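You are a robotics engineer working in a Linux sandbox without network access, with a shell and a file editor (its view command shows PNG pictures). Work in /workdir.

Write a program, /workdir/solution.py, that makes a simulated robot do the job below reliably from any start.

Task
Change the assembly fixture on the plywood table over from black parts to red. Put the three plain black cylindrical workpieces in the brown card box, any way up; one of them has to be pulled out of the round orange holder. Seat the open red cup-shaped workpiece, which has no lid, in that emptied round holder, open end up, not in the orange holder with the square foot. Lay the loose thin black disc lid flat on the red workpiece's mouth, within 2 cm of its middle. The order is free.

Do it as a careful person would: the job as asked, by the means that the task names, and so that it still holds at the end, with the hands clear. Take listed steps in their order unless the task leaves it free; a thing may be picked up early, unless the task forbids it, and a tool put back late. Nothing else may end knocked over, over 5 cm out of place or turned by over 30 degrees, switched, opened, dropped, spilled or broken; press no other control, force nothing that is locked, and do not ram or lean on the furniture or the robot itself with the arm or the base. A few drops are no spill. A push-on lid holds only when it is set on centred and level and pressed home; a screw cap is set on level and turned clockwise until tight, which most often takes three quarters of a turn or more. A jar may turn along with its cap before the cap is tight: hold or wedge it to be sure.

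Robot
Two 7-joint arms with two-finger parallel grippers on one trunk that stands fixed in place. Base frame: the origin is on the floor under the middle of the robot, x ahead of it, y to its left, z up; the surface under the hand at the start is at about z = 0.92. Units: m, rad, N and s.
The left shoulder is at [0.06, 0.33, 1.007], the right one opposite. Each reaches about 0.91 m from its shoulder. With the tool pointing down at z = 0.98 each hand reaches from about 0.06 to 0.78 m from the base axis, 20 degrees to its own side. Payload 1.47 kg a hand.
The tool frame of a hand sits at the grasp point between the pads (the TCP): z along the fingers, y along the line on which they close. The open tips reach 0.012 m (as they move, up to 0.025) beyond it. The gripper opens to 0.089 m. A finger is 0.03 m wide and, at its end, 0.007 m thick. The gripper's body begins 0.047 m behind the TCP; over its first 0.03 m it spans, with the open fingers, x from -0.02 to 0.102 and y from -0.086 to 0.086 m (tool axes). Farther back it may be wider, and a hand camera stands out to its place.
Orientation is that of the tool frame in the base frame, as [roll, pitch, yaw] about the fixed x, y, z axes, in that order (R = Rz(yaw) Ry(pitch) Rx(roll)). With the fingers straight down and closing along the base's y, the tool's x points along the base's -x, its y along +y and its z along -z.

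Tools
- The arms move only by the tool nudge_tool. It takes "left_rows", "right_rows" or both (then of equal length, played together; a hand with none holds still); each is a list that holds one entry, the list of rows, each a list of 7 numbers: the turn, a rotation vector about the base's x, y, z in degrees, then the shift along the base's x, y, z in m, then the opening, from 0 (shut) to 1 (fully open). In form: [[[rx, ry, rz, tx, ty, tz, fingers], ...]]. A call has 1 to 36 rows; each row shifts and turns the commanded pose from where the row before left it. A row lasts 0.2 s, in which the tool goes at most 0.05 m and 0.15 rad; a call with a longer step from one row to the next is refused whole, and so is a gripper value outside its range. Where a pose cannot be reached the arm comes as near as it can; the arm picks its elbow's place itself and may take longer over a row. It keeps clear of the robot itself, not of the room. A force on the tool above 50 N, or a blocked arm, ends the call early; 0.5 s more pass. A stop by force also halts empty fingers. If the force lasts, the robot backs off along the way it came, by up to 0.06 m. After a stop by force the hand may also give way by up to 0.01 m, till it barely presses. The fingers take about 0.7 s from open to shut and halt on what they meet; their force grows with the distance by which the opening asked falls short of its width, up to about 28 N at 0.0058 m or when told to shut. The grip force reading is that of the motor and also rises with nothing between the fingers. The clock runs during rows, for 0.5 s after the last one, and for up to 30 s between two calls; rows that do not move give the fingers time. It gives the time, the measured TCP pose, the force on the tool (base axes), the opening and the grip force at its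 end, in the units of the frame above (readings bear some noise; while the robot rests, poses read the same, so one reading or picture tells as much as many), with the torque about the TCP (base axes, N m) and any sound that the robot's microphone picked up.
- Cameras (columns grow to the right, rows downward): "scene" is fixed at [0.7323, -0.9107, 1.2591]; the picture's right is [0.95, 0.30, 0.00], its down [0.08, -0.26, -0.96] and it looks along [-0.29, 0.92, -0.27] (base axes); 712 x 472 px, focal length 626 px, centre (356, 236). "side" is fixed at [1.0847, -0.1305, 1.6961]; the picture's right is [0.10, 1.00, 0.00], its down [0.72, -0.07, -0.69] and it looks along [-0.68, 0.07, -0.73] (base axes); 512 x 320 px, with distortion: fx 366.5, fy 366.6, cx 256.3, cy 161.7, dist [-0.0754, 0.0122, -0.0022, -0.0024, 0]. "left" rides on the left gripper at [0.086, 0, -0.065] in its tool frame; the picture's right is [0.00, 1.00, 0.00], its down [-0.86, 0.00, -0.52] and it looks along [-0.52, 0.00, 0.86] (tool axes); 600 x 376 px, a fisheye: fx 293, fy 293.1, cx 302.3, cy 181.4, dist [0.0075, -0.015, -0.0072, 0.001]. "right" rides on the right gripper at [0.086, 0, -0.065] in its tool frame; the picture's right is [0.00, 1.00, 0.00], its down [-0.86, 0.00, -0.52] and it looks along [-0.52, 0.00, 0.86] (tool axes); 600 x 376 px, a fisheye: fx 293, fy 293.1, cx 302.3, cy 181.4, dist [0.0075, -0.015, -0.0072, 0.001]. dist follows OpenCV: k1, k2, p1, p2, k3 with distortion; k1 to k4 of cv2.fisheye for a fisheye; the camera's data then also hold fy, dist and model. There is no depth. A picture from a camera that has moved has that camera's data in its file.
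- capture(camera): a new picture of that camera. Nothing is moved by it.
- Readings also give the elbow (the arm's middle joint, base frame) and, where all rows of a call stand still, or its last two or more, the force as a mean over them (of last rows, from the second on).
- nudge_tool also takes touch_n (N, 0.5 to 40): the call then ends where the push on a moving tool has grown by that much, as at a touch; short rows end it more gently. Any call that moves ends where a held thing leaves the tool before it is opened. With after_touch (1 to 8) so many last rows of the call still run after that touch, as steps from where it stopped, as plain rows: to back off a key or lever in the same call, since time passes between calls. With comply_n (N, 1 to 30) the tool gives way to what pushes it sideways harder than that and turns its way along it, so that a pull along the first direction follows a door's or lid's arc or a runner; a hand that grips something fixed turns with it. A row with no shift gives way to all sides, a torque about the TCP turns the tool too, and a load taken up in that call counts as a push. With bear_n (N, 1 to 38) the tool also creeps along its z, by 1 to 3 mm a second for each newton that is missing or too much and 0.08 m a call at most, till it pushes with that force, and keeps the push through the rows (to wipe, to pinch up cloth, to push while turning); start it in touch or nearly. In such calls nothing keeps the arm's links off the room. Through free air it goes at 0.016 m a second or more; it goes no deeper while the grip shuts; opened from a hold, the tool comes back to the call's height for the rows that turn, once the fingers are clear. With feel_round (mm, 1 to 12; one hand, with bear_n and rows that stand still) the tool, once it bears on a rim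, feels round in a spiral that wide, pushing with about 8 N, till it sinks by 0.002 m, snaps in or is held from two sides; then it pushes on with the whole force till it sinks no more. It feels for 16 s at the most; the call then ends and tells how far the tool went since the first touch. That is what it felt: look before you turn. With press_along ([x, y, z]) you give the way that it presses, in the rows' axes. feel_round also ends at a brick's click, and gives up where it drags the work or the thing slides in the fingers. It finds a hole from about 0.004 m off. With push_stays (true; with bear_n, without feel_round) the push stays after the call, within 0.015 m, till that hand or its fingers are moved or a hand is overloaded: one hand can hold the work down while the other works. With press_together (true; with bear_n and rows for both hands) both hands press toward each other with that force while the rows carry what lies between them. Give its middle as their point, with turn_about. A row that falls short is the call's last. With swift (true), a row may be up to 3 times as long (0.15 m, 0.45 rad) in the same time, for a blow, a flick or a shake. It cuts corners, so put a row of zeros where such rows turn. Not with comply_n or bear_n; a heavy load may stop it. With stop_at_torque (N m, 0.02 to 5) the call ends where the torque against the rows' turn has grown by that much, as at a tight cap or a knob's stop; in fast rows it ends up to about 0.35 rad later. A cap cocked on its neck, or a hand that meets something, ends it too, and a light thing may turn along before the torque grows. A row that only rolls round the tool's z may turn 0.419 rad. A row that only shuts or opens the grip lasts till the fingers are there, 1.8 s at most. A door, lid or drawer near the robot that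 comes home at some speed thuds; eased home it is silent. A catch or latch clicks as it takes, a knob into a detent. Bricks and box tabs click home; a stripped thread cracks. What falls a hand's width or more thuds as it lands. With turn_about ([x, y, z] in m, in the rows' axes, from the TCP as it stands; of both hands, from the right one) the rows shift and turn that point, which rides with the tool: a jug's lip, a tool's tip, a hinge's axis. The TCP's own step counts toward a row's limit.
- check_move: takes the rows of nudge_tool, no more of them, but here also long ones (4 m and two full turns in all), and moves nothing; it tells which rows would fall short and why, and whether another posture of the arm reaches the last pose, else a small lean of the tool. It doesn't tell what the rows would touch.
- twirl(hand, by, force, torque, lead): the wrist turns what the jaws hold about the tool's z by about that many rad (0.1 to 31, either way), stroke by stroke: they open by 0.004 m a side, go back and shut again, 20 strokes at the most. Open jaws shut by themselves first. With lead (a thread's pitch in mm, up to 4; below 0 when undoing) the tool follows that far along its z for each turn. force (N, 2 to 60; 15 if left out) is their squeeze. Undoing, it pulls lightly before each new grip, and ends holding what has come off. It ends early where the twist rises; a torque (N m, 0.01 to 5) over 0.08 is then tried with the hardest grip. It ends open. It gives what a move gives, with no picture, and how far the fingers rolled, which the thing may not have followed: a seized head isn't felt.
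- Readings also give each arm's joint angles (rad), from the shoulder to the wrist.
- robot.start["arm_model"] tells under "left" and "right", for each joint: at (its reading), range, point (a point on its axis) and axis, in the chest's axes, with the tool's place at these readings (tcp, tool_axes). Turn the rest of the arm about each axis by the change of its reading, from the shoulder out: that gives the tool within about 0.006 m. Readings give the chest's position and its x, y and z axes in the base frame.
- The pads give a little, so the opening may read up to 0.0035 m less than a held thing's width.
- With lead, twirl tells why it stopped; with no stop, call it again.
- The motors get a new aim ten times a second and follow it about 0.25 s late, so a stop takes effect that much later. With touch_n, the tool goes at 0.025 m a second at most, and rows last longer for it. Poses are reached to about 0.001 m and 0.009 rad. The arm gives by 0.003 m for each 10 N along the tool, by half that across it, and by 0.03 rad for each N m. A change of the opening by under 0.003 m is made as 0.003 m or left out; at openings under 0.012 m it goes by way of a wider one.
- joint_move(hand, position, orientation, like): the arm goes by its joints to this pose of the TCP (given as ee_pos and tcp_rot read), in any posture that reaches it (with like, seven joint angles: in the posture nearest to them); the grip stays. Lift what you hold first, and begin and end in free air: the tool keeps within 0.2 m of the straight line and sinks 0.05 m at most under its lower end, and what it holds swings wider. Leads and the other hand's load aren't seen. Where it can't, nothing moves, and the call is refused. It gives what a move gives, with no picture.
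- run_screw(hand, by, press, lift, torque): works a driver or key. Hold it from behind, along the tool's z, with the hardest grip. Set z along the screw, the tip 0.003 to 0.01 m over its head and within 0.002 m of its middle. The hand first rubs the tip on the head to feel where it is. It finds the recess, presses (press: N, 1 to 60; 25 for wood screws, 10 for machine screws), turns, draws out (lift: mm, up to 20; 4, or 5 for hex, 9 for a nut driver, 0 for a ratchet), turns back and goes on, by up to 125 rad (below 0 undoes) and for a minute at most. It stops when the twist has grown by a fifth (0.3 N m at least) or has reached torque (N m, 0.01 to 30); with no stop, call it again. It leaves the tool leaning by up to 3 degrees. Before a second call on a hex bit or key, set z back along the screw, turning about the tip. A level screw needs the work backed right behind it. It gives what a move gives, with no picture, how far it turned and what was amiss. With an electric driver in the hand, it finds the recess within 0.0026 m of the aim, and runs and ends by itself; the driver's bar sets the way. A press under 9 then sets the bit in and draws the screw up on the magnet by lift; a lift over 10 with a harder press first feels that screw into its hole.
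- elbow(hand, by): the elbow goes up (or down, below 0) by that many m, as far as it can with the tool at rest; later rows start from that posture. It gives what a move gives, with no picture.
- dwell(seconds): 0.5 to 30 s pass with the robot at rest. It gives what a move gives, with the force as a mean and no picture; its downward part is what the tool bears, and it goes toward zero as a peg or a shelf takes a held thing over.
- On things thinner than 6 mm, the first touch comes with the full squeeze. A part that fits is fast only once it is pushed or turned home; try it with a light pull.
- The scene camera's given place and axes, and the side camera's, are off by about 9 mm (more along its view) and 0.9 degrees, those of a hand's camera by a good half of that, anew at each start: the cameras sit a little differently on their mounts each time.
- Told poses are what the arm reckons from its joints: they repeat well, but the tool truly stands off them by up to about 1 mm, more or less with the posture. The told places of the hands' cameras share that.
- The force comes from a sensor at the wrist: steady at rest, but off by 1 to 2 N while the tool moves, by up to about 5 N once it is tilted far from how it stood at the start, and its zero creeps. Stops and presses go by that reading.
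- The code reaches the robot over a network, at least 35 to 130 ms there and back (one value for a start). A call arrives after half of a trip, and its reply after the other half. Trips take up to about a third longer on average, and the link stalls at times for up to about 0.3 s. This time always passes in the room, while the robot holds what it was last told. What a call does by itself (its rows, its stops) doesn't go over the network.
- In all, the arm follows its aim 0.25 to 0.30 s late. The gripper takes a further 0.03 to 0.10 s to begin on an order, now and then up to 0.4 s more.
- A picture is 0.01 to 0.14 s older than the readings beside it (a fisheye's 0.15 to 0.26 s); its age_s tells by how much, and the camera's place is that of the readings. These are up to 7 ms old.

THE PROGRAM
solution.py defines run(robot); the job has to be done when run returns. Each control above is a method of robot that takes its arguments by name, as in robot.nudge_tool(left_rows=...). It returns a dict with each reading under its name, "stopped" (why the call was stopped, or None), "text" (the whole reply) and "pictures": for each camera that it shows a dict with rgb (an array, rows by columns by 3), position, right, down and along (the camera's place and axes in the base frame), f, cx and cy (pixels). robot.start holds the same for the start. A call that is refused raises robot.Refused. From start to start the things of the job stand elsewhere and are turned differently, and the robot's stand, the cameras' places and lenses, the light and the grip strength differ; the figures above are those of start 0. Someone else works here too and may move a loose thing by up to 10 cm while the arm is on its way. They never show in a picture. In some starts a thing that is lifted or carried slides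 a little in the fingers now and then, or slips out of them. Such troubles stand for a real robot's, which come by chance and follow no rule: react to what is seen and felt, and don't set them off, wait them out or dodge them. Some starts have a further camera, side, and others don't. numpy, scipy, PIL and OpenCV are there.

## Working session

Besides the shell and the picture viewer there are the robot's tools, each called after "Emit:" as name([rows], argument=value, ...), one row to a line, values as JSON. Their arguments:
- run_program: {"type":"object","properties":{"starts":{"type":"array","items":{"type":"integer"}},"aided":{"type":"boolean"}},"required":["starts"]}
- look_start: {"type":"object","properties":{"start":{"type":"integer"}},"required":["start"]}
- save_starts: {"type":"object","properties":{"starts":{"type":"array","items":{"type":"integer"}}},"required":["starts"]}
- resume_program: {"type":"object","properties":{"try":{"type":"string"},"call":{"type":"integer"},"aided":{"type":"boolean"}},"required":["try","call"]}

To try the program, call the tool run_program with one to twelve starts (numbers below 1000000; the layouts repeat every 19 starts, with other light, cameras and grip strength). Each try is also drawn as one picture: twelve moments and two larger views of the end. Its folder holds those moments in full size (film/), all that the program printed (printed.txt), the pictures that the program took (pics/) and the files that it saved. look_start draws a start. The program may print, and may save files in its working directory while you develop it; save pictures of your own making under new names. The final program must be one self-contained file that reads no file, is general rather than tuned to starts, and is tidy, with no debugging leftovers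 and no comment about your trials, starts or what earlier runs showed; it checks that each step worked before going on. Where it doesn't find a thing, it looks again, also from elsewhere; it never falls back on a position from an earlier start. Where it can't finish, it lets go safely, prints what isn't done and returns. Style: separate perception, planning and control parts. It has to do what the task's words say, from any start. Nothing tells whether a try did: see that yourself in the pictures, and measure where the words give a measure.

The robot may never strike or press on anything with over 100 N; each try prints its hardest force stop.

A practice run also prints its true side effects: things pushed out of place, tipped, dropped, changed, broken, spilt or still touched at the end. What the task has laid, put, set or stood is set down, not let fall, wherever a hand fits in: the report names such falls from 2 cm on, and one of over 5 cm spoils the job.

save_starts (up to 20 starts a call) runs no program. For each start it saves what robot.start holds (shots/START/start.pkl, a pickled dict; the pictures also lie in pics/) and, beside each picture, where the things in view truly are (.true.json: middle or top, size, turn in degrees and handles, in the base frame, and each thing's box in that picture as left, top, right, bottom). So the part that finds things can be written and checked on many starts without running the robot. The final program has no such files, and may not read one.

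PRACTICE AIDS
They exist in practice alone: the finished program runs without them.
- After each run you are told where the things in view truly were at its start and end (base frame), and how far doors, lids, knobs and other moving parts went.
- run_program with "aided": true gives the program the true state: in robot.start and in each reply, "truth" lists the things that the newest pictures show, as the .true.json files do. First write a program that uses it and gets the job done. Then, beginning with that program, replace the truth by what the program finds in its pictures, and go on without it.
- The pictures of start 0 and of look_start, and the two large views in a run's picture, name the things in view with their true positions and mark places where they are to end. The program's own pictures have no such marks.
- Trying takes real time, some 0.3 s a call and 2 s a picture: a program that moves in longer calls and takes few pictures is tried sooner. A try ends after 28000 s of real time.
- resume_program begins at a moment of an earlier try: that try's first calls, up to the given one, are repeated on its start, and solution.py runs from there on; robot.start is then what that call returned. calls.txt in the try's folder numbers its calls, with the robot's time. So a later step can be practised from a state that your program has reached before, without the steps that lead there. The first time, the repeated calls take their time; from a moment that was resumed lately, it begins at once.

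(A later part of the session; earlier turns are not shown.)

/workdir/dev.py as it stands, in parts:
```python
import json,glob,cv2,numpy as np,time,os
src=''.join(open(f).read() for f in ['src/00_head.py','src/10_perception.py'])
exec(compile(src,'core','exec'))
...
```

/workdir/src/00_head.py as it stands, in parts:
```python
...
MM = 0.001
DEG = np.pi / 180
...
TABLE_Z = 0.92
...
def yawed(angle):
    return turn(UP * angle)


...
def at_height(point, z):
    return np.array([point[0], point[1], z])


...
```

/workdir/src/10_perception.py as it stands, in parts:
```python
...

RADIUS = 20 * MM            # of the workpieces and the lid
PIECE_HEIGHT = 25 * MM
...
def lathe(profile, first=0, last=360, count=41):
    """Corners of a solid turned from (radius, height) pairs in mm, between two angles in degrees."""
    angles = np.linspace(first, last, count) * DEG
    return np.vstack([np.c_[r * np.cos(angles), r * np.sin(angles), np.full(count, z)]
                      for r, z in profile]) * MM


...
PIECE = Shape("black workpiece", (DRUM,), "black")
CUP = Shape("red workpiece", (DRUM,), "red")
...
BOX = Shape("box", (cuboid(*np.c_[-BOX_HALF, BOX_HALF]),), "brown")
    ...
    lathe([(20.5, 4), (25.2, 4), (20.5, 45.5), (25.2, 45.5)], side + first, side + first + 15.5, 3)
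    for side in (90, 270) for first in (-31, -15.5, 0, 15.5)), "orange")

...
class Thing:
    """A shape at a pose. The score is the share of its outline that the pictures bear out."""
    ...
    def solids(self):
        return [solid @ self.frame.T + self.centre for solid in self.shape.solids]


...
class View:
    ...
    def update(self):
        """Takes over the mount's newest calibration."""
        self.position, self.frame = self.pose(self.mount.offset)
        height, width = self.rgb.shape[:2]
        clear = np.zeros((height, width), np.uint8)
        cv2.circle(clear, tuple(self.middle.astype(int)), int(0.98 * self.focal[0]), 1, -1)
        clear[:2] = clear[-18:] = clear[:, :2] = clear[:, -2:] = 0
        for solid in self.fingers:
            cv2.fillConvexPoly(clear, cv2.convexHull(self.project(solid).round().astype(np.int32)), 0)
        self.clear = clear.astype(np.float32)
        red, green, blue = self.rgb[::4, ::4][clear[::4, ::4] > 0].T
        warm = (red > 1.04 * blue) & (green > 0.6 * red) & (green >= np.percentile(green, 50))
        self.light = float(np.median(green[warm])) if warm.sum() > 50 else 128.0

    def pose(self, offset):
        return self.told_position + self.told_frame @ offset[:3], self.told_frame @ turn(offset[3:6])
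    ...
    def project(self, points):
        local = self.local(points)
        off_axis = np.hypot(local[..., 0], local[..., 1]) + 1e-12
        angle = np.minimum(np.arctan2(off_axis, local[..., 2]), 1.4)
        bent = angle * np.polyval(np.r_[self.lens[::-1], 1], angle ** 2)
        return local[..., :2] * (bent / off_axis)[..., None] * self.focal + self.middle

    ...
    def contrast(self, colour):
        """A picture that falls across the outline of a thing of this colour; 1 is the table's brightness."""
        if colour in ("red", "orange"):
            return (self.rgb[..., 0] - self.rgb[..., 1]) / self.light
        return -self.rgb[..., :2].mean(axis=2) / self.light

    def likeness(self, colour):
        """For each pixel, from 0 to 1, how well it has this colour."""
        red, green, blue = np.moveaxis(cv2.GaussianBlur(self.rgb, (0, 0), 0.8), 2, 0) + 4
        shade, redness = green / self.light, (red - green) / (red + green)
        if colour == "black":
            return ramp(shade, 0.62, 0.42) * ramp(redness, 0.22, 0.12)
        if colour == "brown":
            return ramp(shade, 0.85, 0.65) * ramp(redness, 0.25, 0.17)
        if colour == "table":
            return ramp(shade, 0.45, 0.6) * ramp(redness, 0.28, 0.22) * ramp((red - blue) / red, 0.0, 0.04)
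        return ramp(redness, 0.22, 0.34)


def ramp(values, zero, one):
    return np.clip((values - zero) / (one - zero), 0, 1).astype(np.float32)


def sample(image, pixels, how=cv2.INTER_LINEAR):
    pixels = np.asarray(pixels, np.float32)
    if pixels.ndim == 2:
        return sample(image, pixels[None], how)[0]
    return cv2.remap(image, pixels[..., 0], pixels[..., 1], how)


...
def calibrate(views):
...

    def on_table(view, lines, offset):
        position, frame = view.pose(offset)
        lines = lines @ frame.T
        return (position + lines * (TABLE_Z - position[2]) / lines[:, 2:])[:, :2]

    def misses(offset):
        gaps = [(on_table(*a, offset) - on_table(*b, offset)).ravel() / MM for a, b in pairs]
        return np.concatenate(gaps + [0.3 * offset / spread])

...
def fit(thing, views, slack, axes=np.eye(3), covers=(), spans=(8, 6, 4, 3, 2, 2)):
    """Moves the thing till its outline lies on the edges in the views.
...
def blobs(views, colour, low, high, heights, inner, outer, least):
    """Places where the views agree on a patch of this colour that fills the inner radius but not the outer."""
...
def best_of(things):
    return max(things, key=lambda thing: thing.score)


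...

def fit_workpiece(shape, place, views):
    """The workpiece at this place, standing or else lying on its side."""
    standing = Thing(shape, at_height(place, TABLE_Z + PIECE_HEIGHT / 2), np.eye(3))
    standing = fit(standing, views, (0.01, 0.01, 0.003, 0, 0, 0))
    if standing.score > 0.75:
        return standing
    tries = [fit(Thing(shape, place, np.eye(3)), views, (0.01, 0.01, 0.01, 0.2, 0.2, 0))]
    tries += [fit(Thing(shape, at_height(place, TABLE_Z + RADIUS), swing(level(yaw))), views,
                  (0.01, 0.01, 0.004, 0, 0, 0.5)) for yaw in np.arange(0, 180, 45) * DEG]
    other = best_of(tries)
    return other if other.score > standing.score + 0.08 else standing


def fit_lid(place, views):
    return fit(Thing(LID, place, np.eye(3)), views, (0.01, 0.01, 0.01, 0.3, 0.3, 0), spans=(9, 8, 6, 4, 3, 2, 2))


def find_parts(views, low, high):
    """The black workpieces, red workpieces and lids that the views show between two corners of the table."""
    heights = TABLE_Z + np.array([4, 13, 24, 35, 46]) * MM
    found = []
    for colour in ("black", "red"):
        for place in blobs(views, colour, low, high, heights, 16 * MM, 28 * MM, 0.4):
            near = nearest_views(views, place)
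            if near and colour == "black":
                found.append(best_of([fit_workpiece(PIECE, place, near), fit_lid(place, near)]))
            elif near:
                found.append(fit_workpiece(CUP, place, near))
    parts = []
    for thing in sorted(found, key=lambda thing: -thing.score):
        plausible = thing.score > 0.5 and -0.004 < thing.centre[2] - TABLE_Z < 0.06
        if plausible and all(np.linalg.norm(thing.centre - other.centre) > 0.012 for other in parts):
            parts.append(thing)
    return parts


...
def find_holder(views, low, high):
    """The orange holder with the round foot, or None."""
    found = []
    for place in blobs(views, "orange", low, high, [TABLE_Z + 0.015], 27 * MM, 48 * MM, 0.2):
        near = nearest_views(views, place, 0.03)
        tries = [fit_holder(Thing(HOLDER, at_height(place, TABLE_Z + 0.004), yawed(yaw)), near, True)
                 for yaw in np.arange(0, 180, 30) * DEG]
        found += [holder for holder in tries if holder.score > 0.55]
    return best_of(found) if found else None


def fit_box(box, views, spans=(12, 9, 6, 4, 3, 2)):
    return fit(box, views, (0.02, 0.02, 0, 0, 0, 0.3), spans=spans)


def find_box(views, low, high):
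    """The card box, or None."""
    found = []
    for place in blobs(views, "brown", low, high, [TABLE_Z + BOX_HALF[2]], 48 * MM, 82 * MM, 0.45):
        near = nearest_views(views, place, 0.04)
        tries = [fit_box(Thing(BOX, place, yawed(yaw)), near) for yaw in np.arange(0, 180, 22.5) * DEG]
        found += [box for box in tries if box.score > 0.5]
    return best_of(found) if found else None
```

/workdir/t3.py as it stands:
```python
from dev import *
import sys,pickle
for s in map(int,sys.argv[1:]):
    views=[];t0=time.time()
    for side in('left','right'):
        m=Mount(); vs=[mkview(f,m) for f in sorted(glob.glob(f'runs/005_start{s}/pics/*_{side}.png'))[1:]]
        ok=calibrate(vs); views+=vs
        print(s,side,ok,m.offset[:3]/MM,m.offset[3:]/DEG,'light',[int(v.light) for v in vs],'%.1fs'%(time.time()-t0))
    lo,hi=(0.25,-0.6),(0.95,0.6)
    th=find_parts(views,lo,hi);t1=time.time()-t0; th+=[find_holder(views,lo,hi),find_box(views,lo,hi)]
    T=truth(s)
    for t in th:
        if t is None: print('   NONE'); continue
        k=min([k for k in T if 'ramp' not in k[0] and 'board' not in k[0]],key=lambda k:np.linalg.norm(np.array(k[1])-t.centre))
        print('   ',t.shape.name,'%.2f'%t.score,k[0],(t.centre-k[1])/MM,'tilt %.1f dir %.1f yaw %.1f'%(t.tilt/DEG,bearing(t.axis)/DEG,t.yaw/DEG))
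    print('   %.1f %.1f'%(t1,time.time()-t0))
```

View /workdir/my/m.png

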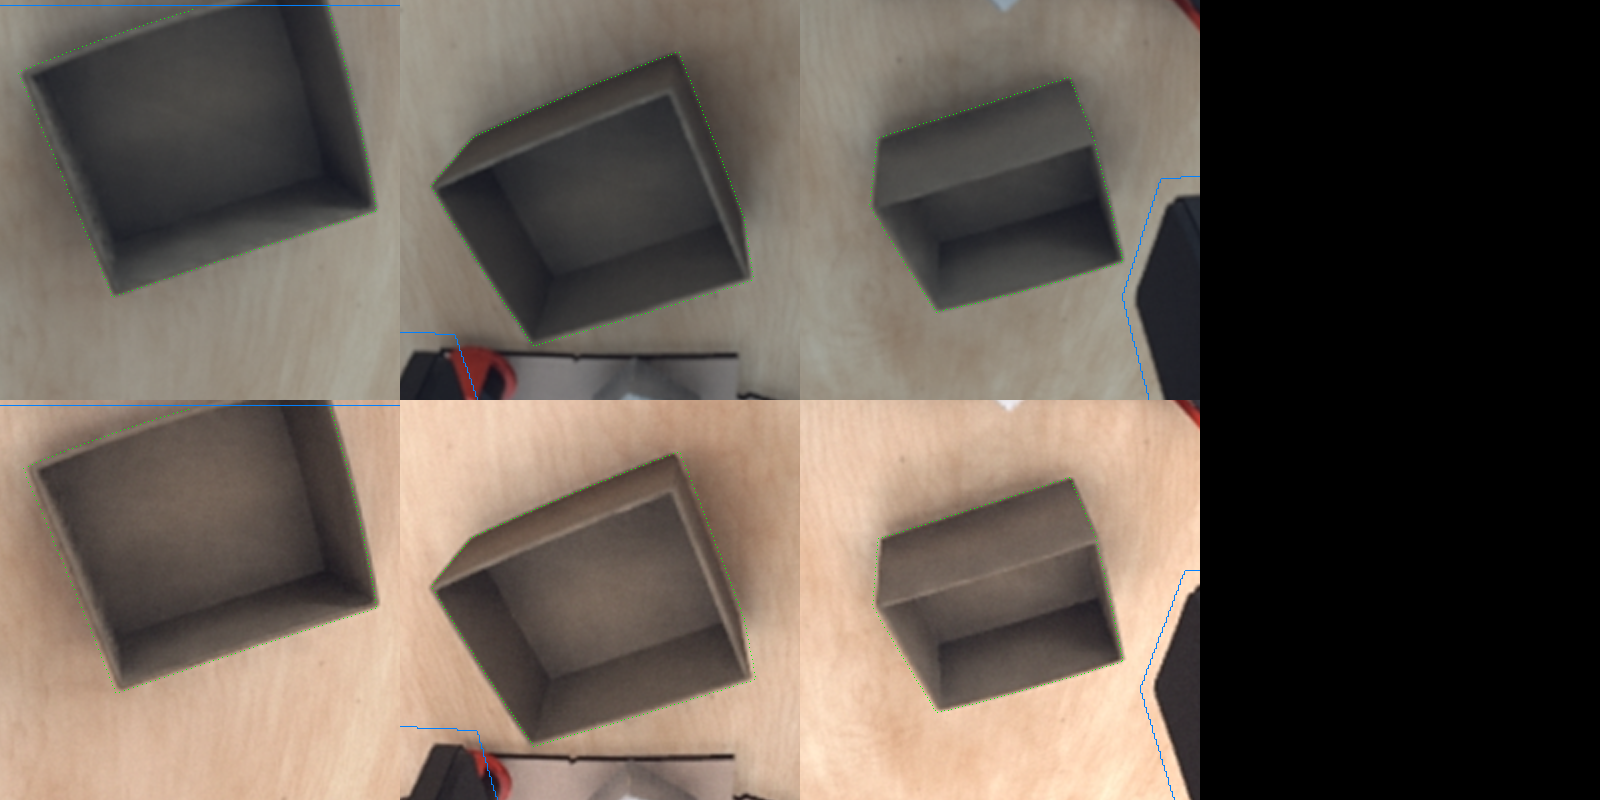

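```bash
cd /workdir && python3 - <<'E'
s=open('src/10_perception.py').read()
s=s.replace('''def fit_workpiece(shape''','''def colour_share(views, points, colour):
    """How much of these points the views show in this colour."""
    pixels = [view.project(points) for view in views]
    seen = np.array([sample(view.clear, spots) for view, spots in zip(views, pixels)])
    like = np.array([sample(view.likeness(colour), spots) for view, spots in zip(views, pixels)])
    return float((seen * like).sum() / (seen.sum() + 1e-6))


def on_table(views, place, radius):
    return bool(views) and colour_share(views, lathe([(radius / MM, 0)]) + at_height(place, TABLE_Z), "table") > 0.4


def filled_in(thing, views):
    """Whether the inside of the thing's outline has its colour."""
    inside = thing.centre + 0.8 * (thing.solids()[0] - thing.centre)
    return colour_share(views, inside, thing.shape.colour) > 0.6


def fit_workpiece(shape''')
s=s.replace('''            if near and colour == "black":
                found.append(best_of([fit_workpiece(PIECE, place, near), fit_lid(place, near)]))
            elif near:
                found.append(fit_workpiece(CUP, place, near))
''','''            if not on_table(near, place, 0.06):
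                continue
            if colour == "black":
                thing = best_of([fit_workpiece(PIECE, place, near), fit_lid(place, near)])
            else:
                thing = fit_workpiece(CUP, place, near)
            if thing.score > 0.55 and -0.004 < thing.centre[2] - TABLE_Z < 0.06 and filled_in(thing, near):
                found.append(thing)
''')
s=s.replace('''        plausible = thing.score > 0.5 and -0.004 < thing.centre[2] - TABLE_Z < 0.06
        if plausible and all(''','''        if all(''')
s=s.replace("spans=(12, 9, 6, 4, 3, 2)):\n    return fit(box","spans=(24, 18, 12, 8, 5, 3, 2)):\n    return fit(box")
s=s.replace('''        tries = [fit_box(Thing(BOX, place, yawed(yaw)), near) for yaw in np.arange(0, 180, 22.5) * DEG]
        found += [box for box in tries if box.score > 0.5]''','''        if on_table(near, place, 0.12):
            tries = [fit_box(Thing(BOX, place, yawed(yaw)), near) for yaw in np.arange(0, 180, 22.5) * DEG]
            found += [box for box in tries if box.score > 0.45]''')
s=s.replace("48 * MM, 82 * MM, 0.45)","48 * MM, 90 * MM, 0.35)")
s=s.replace('''    def on_table(view, lines, offset):''','''    def spots(view, lines, offset):''').replace("(on_table(*a, offset) - on_table(*b, offset))","(spots(*a, offset) - spots(*b, offset))")
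s=s.replace('''    def likeness(self, colour):
        """For each pixel, from 0 to 1, how well it has this colour."""
        red, green, blue = np.moveaxis(cv2.GaussianBlur(self.rgb, (0, 0), 0.8), 2, 0) + 4
        shade, redness = green / self.light, (red - green) / (red + green)
        if colour == "black":
            return ramp(shade, 0.62, 0.42) * ramp(redness, 0.22, 0.12)
        if colour == "brown":
            return ramp(shade, 0.85, 0.65) * ramp(redness, 0.25, 0.17)
        if colour == "table":
            return ramp(shade, 0.45, 0.6) * ramp(redness, 0.28, 0.22) * ramp((red - blue) / red, 0.0, 0.04)
        return ramp(redness, 0.22, 0.34)
''','''    def colour_maps(self):
        """For each colour a picture of how well each pixel has it, from 0 to 1."""
        red, green, blue = np.moveaxis(cv2.GaussianBlur(self.rgb, (0, 0), 0.8), 2, 0) + 4
        shade, redness = green / self.light, (red - green) / (red + green)
        return {"black": ramp(shade, 0.62, 0.42) * ramp(redness, 0.22, 0.12),
                "brown": ramp(shade, 0.85, 0.65) * ramp(redness, 0.25, 0.17),
                "table": ramp(shade, 0.45, 0.6) * ramp(redness, 0.28, 0.22) * ramp((red - blue) / red, 0.0, 0.04),
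                "red": ramp(redness, 0.22, 0.34)}
''')
s=s.replace('''if warm.sum() > 50 else 128.0
''','''if warm.sum() > 50 else 128.0
        self.likeness = self.colour_maps()
''')
import re
s=re.sub(r'likeness\(([a-z"]+)\)',r'likeness[\1]',s)
s=s.replace('"orange")','"red")').replace('if colour in ("red", "orange"):','if colour == "red":').replace('blobs(views, "orange"','blobs(views, "red"')
open('src/10_perception.py','w').write(s)
E
(python3 t3.py 1 2 3 4 5 > my/a.txt & python3 t3.py 6 7 8 10 13 > my/b.txt; wait); cat my/a.txt my/b.txt | sed 's/light.*\]//; s/tilt 0.0 dir 0.0//; s/workpiece/wp/g'
```

```text
1 left True [-1.53  2.6   0.23] [ 0.39 -0.25  0.64]  2.6s
1 right True [-3.7  -3.5  -9.86] [-0.42 -0.01 -0.15]  5.5s
    red wp 0.94 wp [1.43 0.98 0.87]  yaw 0.0
    lid 0.93 wp lid [-0.27 -0.64  0.9 ] tilt 15.4 dir 140.2 yaw 1.1
    black wp 0.87 wp [ 0.75  0.49 -1.87]  yaw 0.0
    black wp 0.85 wp [ 0.08  0.41 -2.16]  yaw 0.0
    lid 0.78 wp [-74.28 278.18  12.3 ] tilt 6.6 dir 118.3 yaw 0.2
    lid 0.71 wp [187.56 276.87  23.65] tilt 15.3 dir 105.3 yaw 3.2
    lid 0.69 wp [121.61 275.71   9.53] tilt 19.2 dir 94.7 yaw 1.8
    round holder 0.91 round holder [ 0.7  -0.62 -5.33]  yaw -3.2
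    box 0.67 card box [-0.02 -0.04  0.  ]  yaw 21.0
   13.2 18.7
2 left True [2.19 2.23 3.72] [-0.04 -0.48  0.27]  2.1s
2 right True [0.24 0.75 2.18] [-0.26  0.63 -0.  ]  5.5s
    lid 0.98 wp lid [0.06 0.44 1.33] tilt 19.0 dir 140.4 yaw 1.3
    red wp 0.97 wp [0.41 1.28 0.68]  yaw 0.0
    black wp 0.87 wp [-0.21  0.78 -1.33]  yaw 0.0
    black wp 0.86 wp [ 0.04  0.75 -1.53]  yaw 0.0
    lid 0.67 wp [-33.51 323.98  36.23] tilt 21.8 dir 92.5 yaw 1.0
    lid 0.66 wp [-53.94 355.8    9.79] tilt 21.0 dir 100.5 yaw -0.6
    lid 0.61 card box [-254.25 -274.08   17.31] tilt 9.3 dir 115.1 yaw 0.3
    lid 0.58 card box [-279.76 -289.71    6.2 ] tilt 10.1 dir 103.7 yaw 0.4
    lid 0.57 wp [-21.48 341.98  33.9 ] tilt 14.0 dir 27.3 yaw -0.5
    lid 0.56 wp [ -9.1  355.79  10.15] tilt 19.1 dir 93.4 yaw 1.1
    round holder 0.91 round holder [ 1.45  0.6  -5.2 ]  yaw -3.0
    box 0.76 card box [ 0.6  -0.12  0.  ]  yaw 21.0
   12.9 17.3
3 left True [-2.37 -2.88 -4.87] [-0.71  1.05 -0.45]  1.8s
3 right True [-0.35 -0.73 -5.79] [-0.13 -0.22  0.5 ]  4.8s
    lid 0.93 wp lid [ 0.19 -0.32  1.47] tilt 17.7 dir 140.1 yaw 0.9
    red wp 0.91 wp [-0.62  1.27  0.03]  yaw 0.0
    black wp 0.74 wp [-0.34  1.05 -1.69]  yaw 0.0
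    black wp 0.70 wp [-0.7   1.18 -1.38]  yaw 0.0
    lid 0.69 wp [-80.19 323.44  10.08] tilt 18.5 dir 100.0 yaw 1.2
    lid 0.68 wp [-118.91  291.55   35.83] tilt 21.3 dir 96.3 yaw 0.8
    lid 0.66 wp [-117.39  323.44    9.86] tilt 19.0 dir 95.6 yaw 0.8
    lid 0.65 card box [-257.7  -265.66   16.33] tilt 9.3 dir 111.3 yaw 0.3
    lid 0.62 card box [-282.26 -285.74    5.73] tilt 7.1 dir 94.5 yaw 0.0
    red wp 0.60 wp [180.58 -22.74  -4.08] tilt 90.0 dir 100.5 yaw 10.5
    black wp 0.60 wp [-65.45 311.     7.91] tilt 90.0 dir -0.7 yaw -0.7
    black wp 0.60 wp [ 3.42 -0.92 -3.54]  yaw 0.0
    round holder 0.89 round holder [ 1.68 -0.16 -5.78]  yaw -3.4
    box 0.75 card box [ 0.68 -0.21  0.  ]  yaw 20.9
   13.2 18.4
4 left True [-1.32 -0.05  0.82] [ 0.24 -0.08  0.19]  2.3s
4 right True [ 3.38 -0.71  0.8 ] [0.24 0.19 0.17]  5.6s
    lid 1.00 wp [-59.38 360.22  -2.3 ] tilt 37.3 dir 88.9 yaw 3.6
    red wp 0.93 wp [-1.39 -2.1   1.13]  yaw 0.0
    lid 0.89 wp lid [-1.36  0.26  1.22] tilt 16.7 dir 143.1 yaw 1.3
    black wp 0.74 wp [-0.52 -2.39  0.58]  yaw 0.0
    lid 0.67 wp [-143.13  273.79   25.16] tilt 25.0 dir 76.7 yaw 1.8
    lid 0.64 card box [-256.79 -215.49   15.5 ] tilt 8.8 dir 125.1 yaw 0.2
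    lid 0.62 card box [-248.85 -160.17   16.04] tilt 12.6 dir 166.8 yaw 0.4
    black wp 0.62 wp [118.07 301.46  18.31] tilt 37.9 dir 89.7 yaw 3.7
    black wp 0.60 wp [186.99 332.1    9.61] tilt 90.0 dir 3.7 yaw -86.3
    black wp 0.59 wp [-0.78 -1.19  0.48]  yaw 0.0
    black wp 0.59 wp [ 1.08  0.44 -2.43]  yaw 0.0
    lid 0.58 wp [360.16 286.56  36.1 ] tilt 16.1 dir 117.9 yaw 2.3
    lid 0.57 card box [-283.47 -239.59    4.02] tilt 8.5 dir 112.4 yaw 0.1
    lid 0.57 card box [-274.87 -183.92    5.23] tilt 10.8 dir 153.0 yaw 0.9
    round holder 0.85 round holder [-0.37  0.44 -5.15]  yaw -2.4
    box 0.77 card box [-0.48  0.19  0.  ]  yaw 21.1
   16.3 21.9
5 left True [ 1.66 -6.97 -0.53] [0.34 0.34 0.12]  2.6s
5 right True [ 8.45 -6.23 -5.64] [ 0.21  0.22 -0.28]  6.1s
    red wp 0.96 wp [1.12 0.18 0.43]  yaw 0.0
    lid 0.90 wp lid [ 0.03 -0.17  1.45] tilt 17.7 dir 138.3 yaw 1.2
    lid 0.80 wp [-102.42  283.38    7.97] tilt 21.2 dir 98.2 yaw 1.4
    black wp 0.79 wp [ 1.67 -0.9  -1.15]  yaw 0.0
    black wp 0.79 wp [ 1.32 -0.41 -0.94]  yaw 0.0
    black wp 0.75 wp [-127.86  288.06   15.46] tilt 25.8 dir 92.8 yaw -2.4
    lid 0.71 wp [-117.71  247.22   36.6 ] tilt 23.9 dir 93.5 yaw 1.4
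    black wp 0.69 wp [-67.03 289.72  14.24] tilt 25.2 dir 93.7 yaw -1.0
    lid 0.64 card box [-250.58 -214.85   16.22] tilt 9.3 dir 148.5 yaw 0.2
    lid 0.64 card box [-250.74 -262.4    15.9 ] tilt 9.6 dir 146.9 yaw 0.2
    lid 0.62 card box [-250.33 -288.27   16.04] tilt 10.9 dir 144.3 yaw 0.3
    black wp 0.61 wp [ 1.57  0.06 -0.85] tilt 2.1 dir -93.4 yaw 0.1
    lid 0.60 card box [-275.73 -249.77    5.43] tilt 8.1 dir 142.5 yaw 0.1
    black wp 0.56 wp [-176.13  295.92    8.33] tilt 19.6 dir 83.0 yaw -2.3
    black wp 0.56 wp [-226.04  291.99   19.12] tilt 2.7 dir 118.2 yaw -0.1
    round holder 0.75 round holder [ 1.81 -0.26 -6.35]  yaw -3.7
    box 0.68 card box [ 0.52 -0.19  0.  ]  yaw 21.0
   15.2 20.9
6 left True [-1.91  6.15  5.95] [-0.48  0.4   0.27]  2.3s
6 right True [-7.26  1.89  1.62] [-0.56 -0.03  0.08]  5.5s
    lid 0.99 wp lid [0.62 1.02 2.11] tilt 17.4 dir 139.4 yaw 1.1
    red wp 0.94 wp [0.8  2.11 1.21]  yaw 0.0
    black wp 0.87 wp [ 0.64  1.83 -0.92]  yaw 0.0
    black wp 0.86 wp [ 1.04  1.61 -0.86]  yaw 0.0
    lid 0.69 wp [ 86.4  396.47  10.  ] tilt 18.3 dir 91.1 yaw 1.4
    lid 0.69 wp [ 62.64 395.99  10.3 ] tilt 18.7 dir 96.1 yaw 0.6
    lid 0.64 wp [ 76.06 365.91  35.37] tilt 21.0 dir 92.7 yaw 1.6
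    lid 0.64 wp [ 45.85 366.08  35.26] tilt 21.6 dir 94.1 yaw 1.1
    black wp 0.63 wp [ 3.7   0.75 -2.1 ]  yaw 0.0
    red wp 0.61 wp [180.88 -20.99  -3.33] tilt 90.0 dir 101.2 yaw 11.2
    lid 0.60 wp [-21.4  343.87  33.15] tilt 10.7 dir 34.8 yaw -1.0
    lid 0.60 card box [-251.82 -290.63   18.2 ] tilt 10.3 dir 115.6 yaw 0.5
    lid 0.57 wp [ 19.29 402.38  12.98] tilt 5.8 dir 102.6 yaw 0.2
    lid 0.57 wp [128.31 397.14  33.5 ] tilt 19.7 dir 121.5 yaw 2.0
    round holder 0.89 round holder [ 2.24  1.08 -4.92]  yaw -2.9
    box 0.88 card box [1.39 0.44 0.  ]  yaw 21.0
   14.4 18.8
7 left True [-6.58 -1.88  1.57] [-0.16  0.8  -0.22]  2.4s
7 right True [ 1.48 -1.42  1.67] [-0.11 -0.11 -0.29]  5.9s
    red wp 0.97 wp [0.03 0.31 1.25]  yaw 0.0
    lid 0.96 wp lid [ 0.67 -1.5   1.28] tilt 19.4 dir 140.7 yaw 1.2
    black wp 0.87 wp [ 0.87 -0.57 -0.81]  yaw 0.0
    black wp 0.85 wp [ 1.21 -0.92 -0.97]  yaw 0.0
    black wp 0.82 wp [-59.89 376.73  14.38] tilt 22.6 dir 93.1 yaw 0.2
    black wp 0.72 wp [-119.73  358.13   28.91] tilt 27.4 dir 93.4 yaw 0.3
    lid 0.69 wp [-95.99 370.61   7.72] tilt 21.0 dir 101.8 yaw 1.7
    black wp 0.65 wp [ 3.07 -1.14 -2.17]  yaw 0.0
    lid 0.63 card box [-254.42 -266.41   16.34] tilt 10.3 dir 126.9 yaw 0.4
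    lid 0.61 card box [-282.77 -287.32    4.2 ] tilt 8.8 dir 114.6 yaw 0.2
    lid 0.56 wp [-67.41 305.37  -5.  ] tilt 17.8 dir 78.6 yaw -2.4
    round holder 0.90 round holder [ 2.02 -1.18 -5.55]  yaw 177.3
    box 0.65 card box [ 0.9  -1.39  0.  ]  yaw 21.0
   13.7 17.9
8 left True [-9.38  0.1  -1.14] [-0.11  0.2   0.19]  2.0s
8 right True [8.89 0.85 0.5 ] [-0.09  0.77  0.29]  4.7s
    lid 0.98 wp lid [-0.65  0.64  1.55] tilt 17.5 dir 139.9 yaw 1.2
    red wp 0.96 wp [1.44 0.79 0.65]  yaw 0.0
    black wp 0.82 wp [ 1.14 -0.55 -0.47]  yaw 0.0
    black wp 0.80 wp [132.55 271.81  15.68] tilt 21.7 dir 96.0 yaw 0.3
    black wp 0.78 wp [ 0.92 -0.45 -0.39]  yaw 0.0
    lid 0.74 wp [ 81.96 232.42  36.15] tilt 21.5 dir 89.9 yaw 0.9
    lid 0.71 wp [125.27 235.24  33.78] tilt 22.0 dir 94.5 yaw 0.4
    lid 0.69 wp [271.57 241.17  33.06] tilt 10.9 dir 93.3 yaw 1.1
    lid 0.69 wp [ 84.07 265.33   9.26] tilt 18.6 dir 90.8 yaw 0.9
    lid 0.59 card box [-255.56 -253.75   18.01] tilt 8.1 dir 103.8 yaw 0.3
    black wp 0.58 wp [-163.53  176.11    8.88] tilt 90.0 dir 88.6 yaw -1.4
    lid 0.57 card box [-280.24 -268.87    7.34] tilt 7.0 dir 86.4 yaw 0.6
    round holder 0.91 round holder [ 0.82  1.14 -5.8 ]  yaw 176.6
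    box 0.68 card box [0.59 0.54 0.  ]  yaw 21.1
   12.6 18.0
10 left True [ 7.88 -4.51 -6.76] [-0.35  0.    0.47]  2.5s
10 right True [-2.12 -3.18 -6.25] [0.22 0.07 0.09]  6.0s
    lid 0.95 wp lid [-0.31 -0.18  1.42] tilt 17.8 dir 141.0 yaw 1.2
    red wp 0.95 wp [1.91 2.05 0.37]  yaw 0.0
    black wp 0.82 wp [ 0.79  1.16 -1.97]  yaw 0.0
    black wp 0.79 wp [ 1.23  1.15 -1.63]  yaw 0.0
    lid 0.71 wp [-67.36 295.37   9.74] tilt 20.3 dir 94.8 yaw 0.9
    lid 0.71 wp [-91.16 294.22  10.68] tilt 20.5 dir 94.4 yaw 1.0
    lid 0.70 wp [-80.78 262.38  36.63] tilt 22.2 dir 92.3 yaw 1.1
    lid 0.69 wp [-40.64 295.15  10.27] tilt 19.5 dir 98.3 yaw 1.1
    lid 0.69 wp [-93.62 356.63  14.02] tilt 20.1 dir 68.0 yaw -1.8
    black wp 0.68 wp [ 2.08 -0.5  -2.56]  yaw 0.0
    lid 0.64 card box [-256.2  -267.33   16.35] tilt 9.7 dir 124.2 yaw 0.3
    lid 0.61 wp [-28.76 312.97  22.11] tilt 0.7 dir -178.9 yaw -0.1
    red wp 0.60 wp [179.34 -23.2   -4.09] tilt 90.0 dir 101.0 yaw 11.0
    lid 0.60 card box [-279.82 -289.64    6.36] tilt 8.0 dir 116.7 yaw 0.1
    lid 0.56 card box [-248.45 -243.92   19.87] tilt 7.1 dir 125.2 yaw 0.1
    black wp 0.56 wp [-189.31  304.64   20.11] tilt 3.3 dir 147.5 yaw 0.4
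    round holder 0.90 round holder [ 1.03 -0.18 -6.09]  yaw -3.2
    box 0.78 card box [ 0.15 -0.39  0.  ]  yaw 20.8
   15.8 21.0
13 left True [-1.01  1.48 -0.94] [-0.06 -0.07 -0.04]  2.6s
13 right True [  0.75  -6.83 -12.83] [-0.24  0.23 -0.13]  6.0s
    red wp 0.92 wp [0.64 1.95 1.12]  yaw 0.0
    lid 0.82 wp lid [ 1.11 -0.35  0.9 ] tilt 15.8 dir 145.0 yaw 1.0
    black wp 0.81 wp [-0.15  1.53 -2.29]  yaw 0.0
    black wp 0.71 wp [ 0.49  1.66 -1.56]  yaw 0.0
    lid 0.65 teach pendant lower button [-119.87  377.99  -22.44] tilt 16.5 dir 108.2 yaw 2.7
    black wp 0.62 teach pendant lower button [-125.68  359.61    2.32] tilt 26.6 dir 91.4 yaw -2.7
    round holder 0.92 round holder [ 2.    0.56 -3.36]  yaw -3.4
    box 0.69 card box [1.43 0.16 0.  ]  yaw 21.1
   15.7 21.6
```

```bash
cd /workdir && ls && wc -l src/* && cat src/00_head.py
```

```text
dev.py
explib.py
lay.py
mont.py
my
pics
runs
shots
solution.py
src
start0
t1.py
t2.py
t3.py
t4.py
vis0.py
   74 src/00_head.py
  464 src/10_perception.py
   37 src/exp_arm.py
  575 total
"""Changes the assembly fixture over from black parts to red.

Perception finds the parts by fitting their outlines in the hand cameras' pictures,
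planning chooses grips and places, control moves the arms, and the job ties them together.
Units are metres, radians and newtons, in the base frame unless said otherwise.
"""
import itertools
from dataclasses import dataclass, replace

import cv2
import numpy as np
from scipy.ndimage import gaussian_filter1d
from scipy.optimize import least_squares
from scipy.spatial.transform import Rotation

MM = 0.001
DEG = np.pi / 180
UP = np.array([0.0, 0.0, 1.0])

TABLE_Z = 0.92
SHOULDER = {"left": np.array([0.06, 0.33, 1.007]), "right": np.array([0.06, -0.33, 1.007])}
FULL_GAP = 89 * MM


def turn(vector):
    """The rotation matrix of a rotation vector."""
    return Rotation.from_rotvec(vector).as_matrix()


def rotvec(matrix):
    return Rotation.from_matrix(matrix).as_rotvec()


def yawed(angle):
    return turn(UP * angle)


def swing(axis):
    """The least rotation that takes the vertical to this unit axis."""
    normal = np.cross(UP, axis)
    size = np.linalg.norm(normal)
    return turn(normal / size * np.arctan2(size, axis[2])) if size > 1e-9 else np.eye(3)


def bearing(vector):
    return np.arctan2(vector[1], vector[0])


def level(angle):
    """The level unit vector with this bearing."""
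    return np.array([np.cos(angle), np.sin(angle), 0.0])


def wrap(angle):
    return (angle + np.pi) % (2 * np.pi) - np.pi


def at_height(point, z):
    return np.array([point[0], point[1], z])


def apart(a, b):
    """The level distance between two points."""
    return float(np.hypot(a[0] - b[0], a[1] - b[1]))


def tool_frame(yaw, back=UP):
    """Tool axes with the camera's side at this bearing and the wrist in the direction back."""
    return swing(back) @ yawed(yaw) @ np.diag([1.0, -1.0, -1.0])


def tool_yaw(frame):
    return bearing(swing(-frame[:, 2]).T @ frame[:, 0])
```

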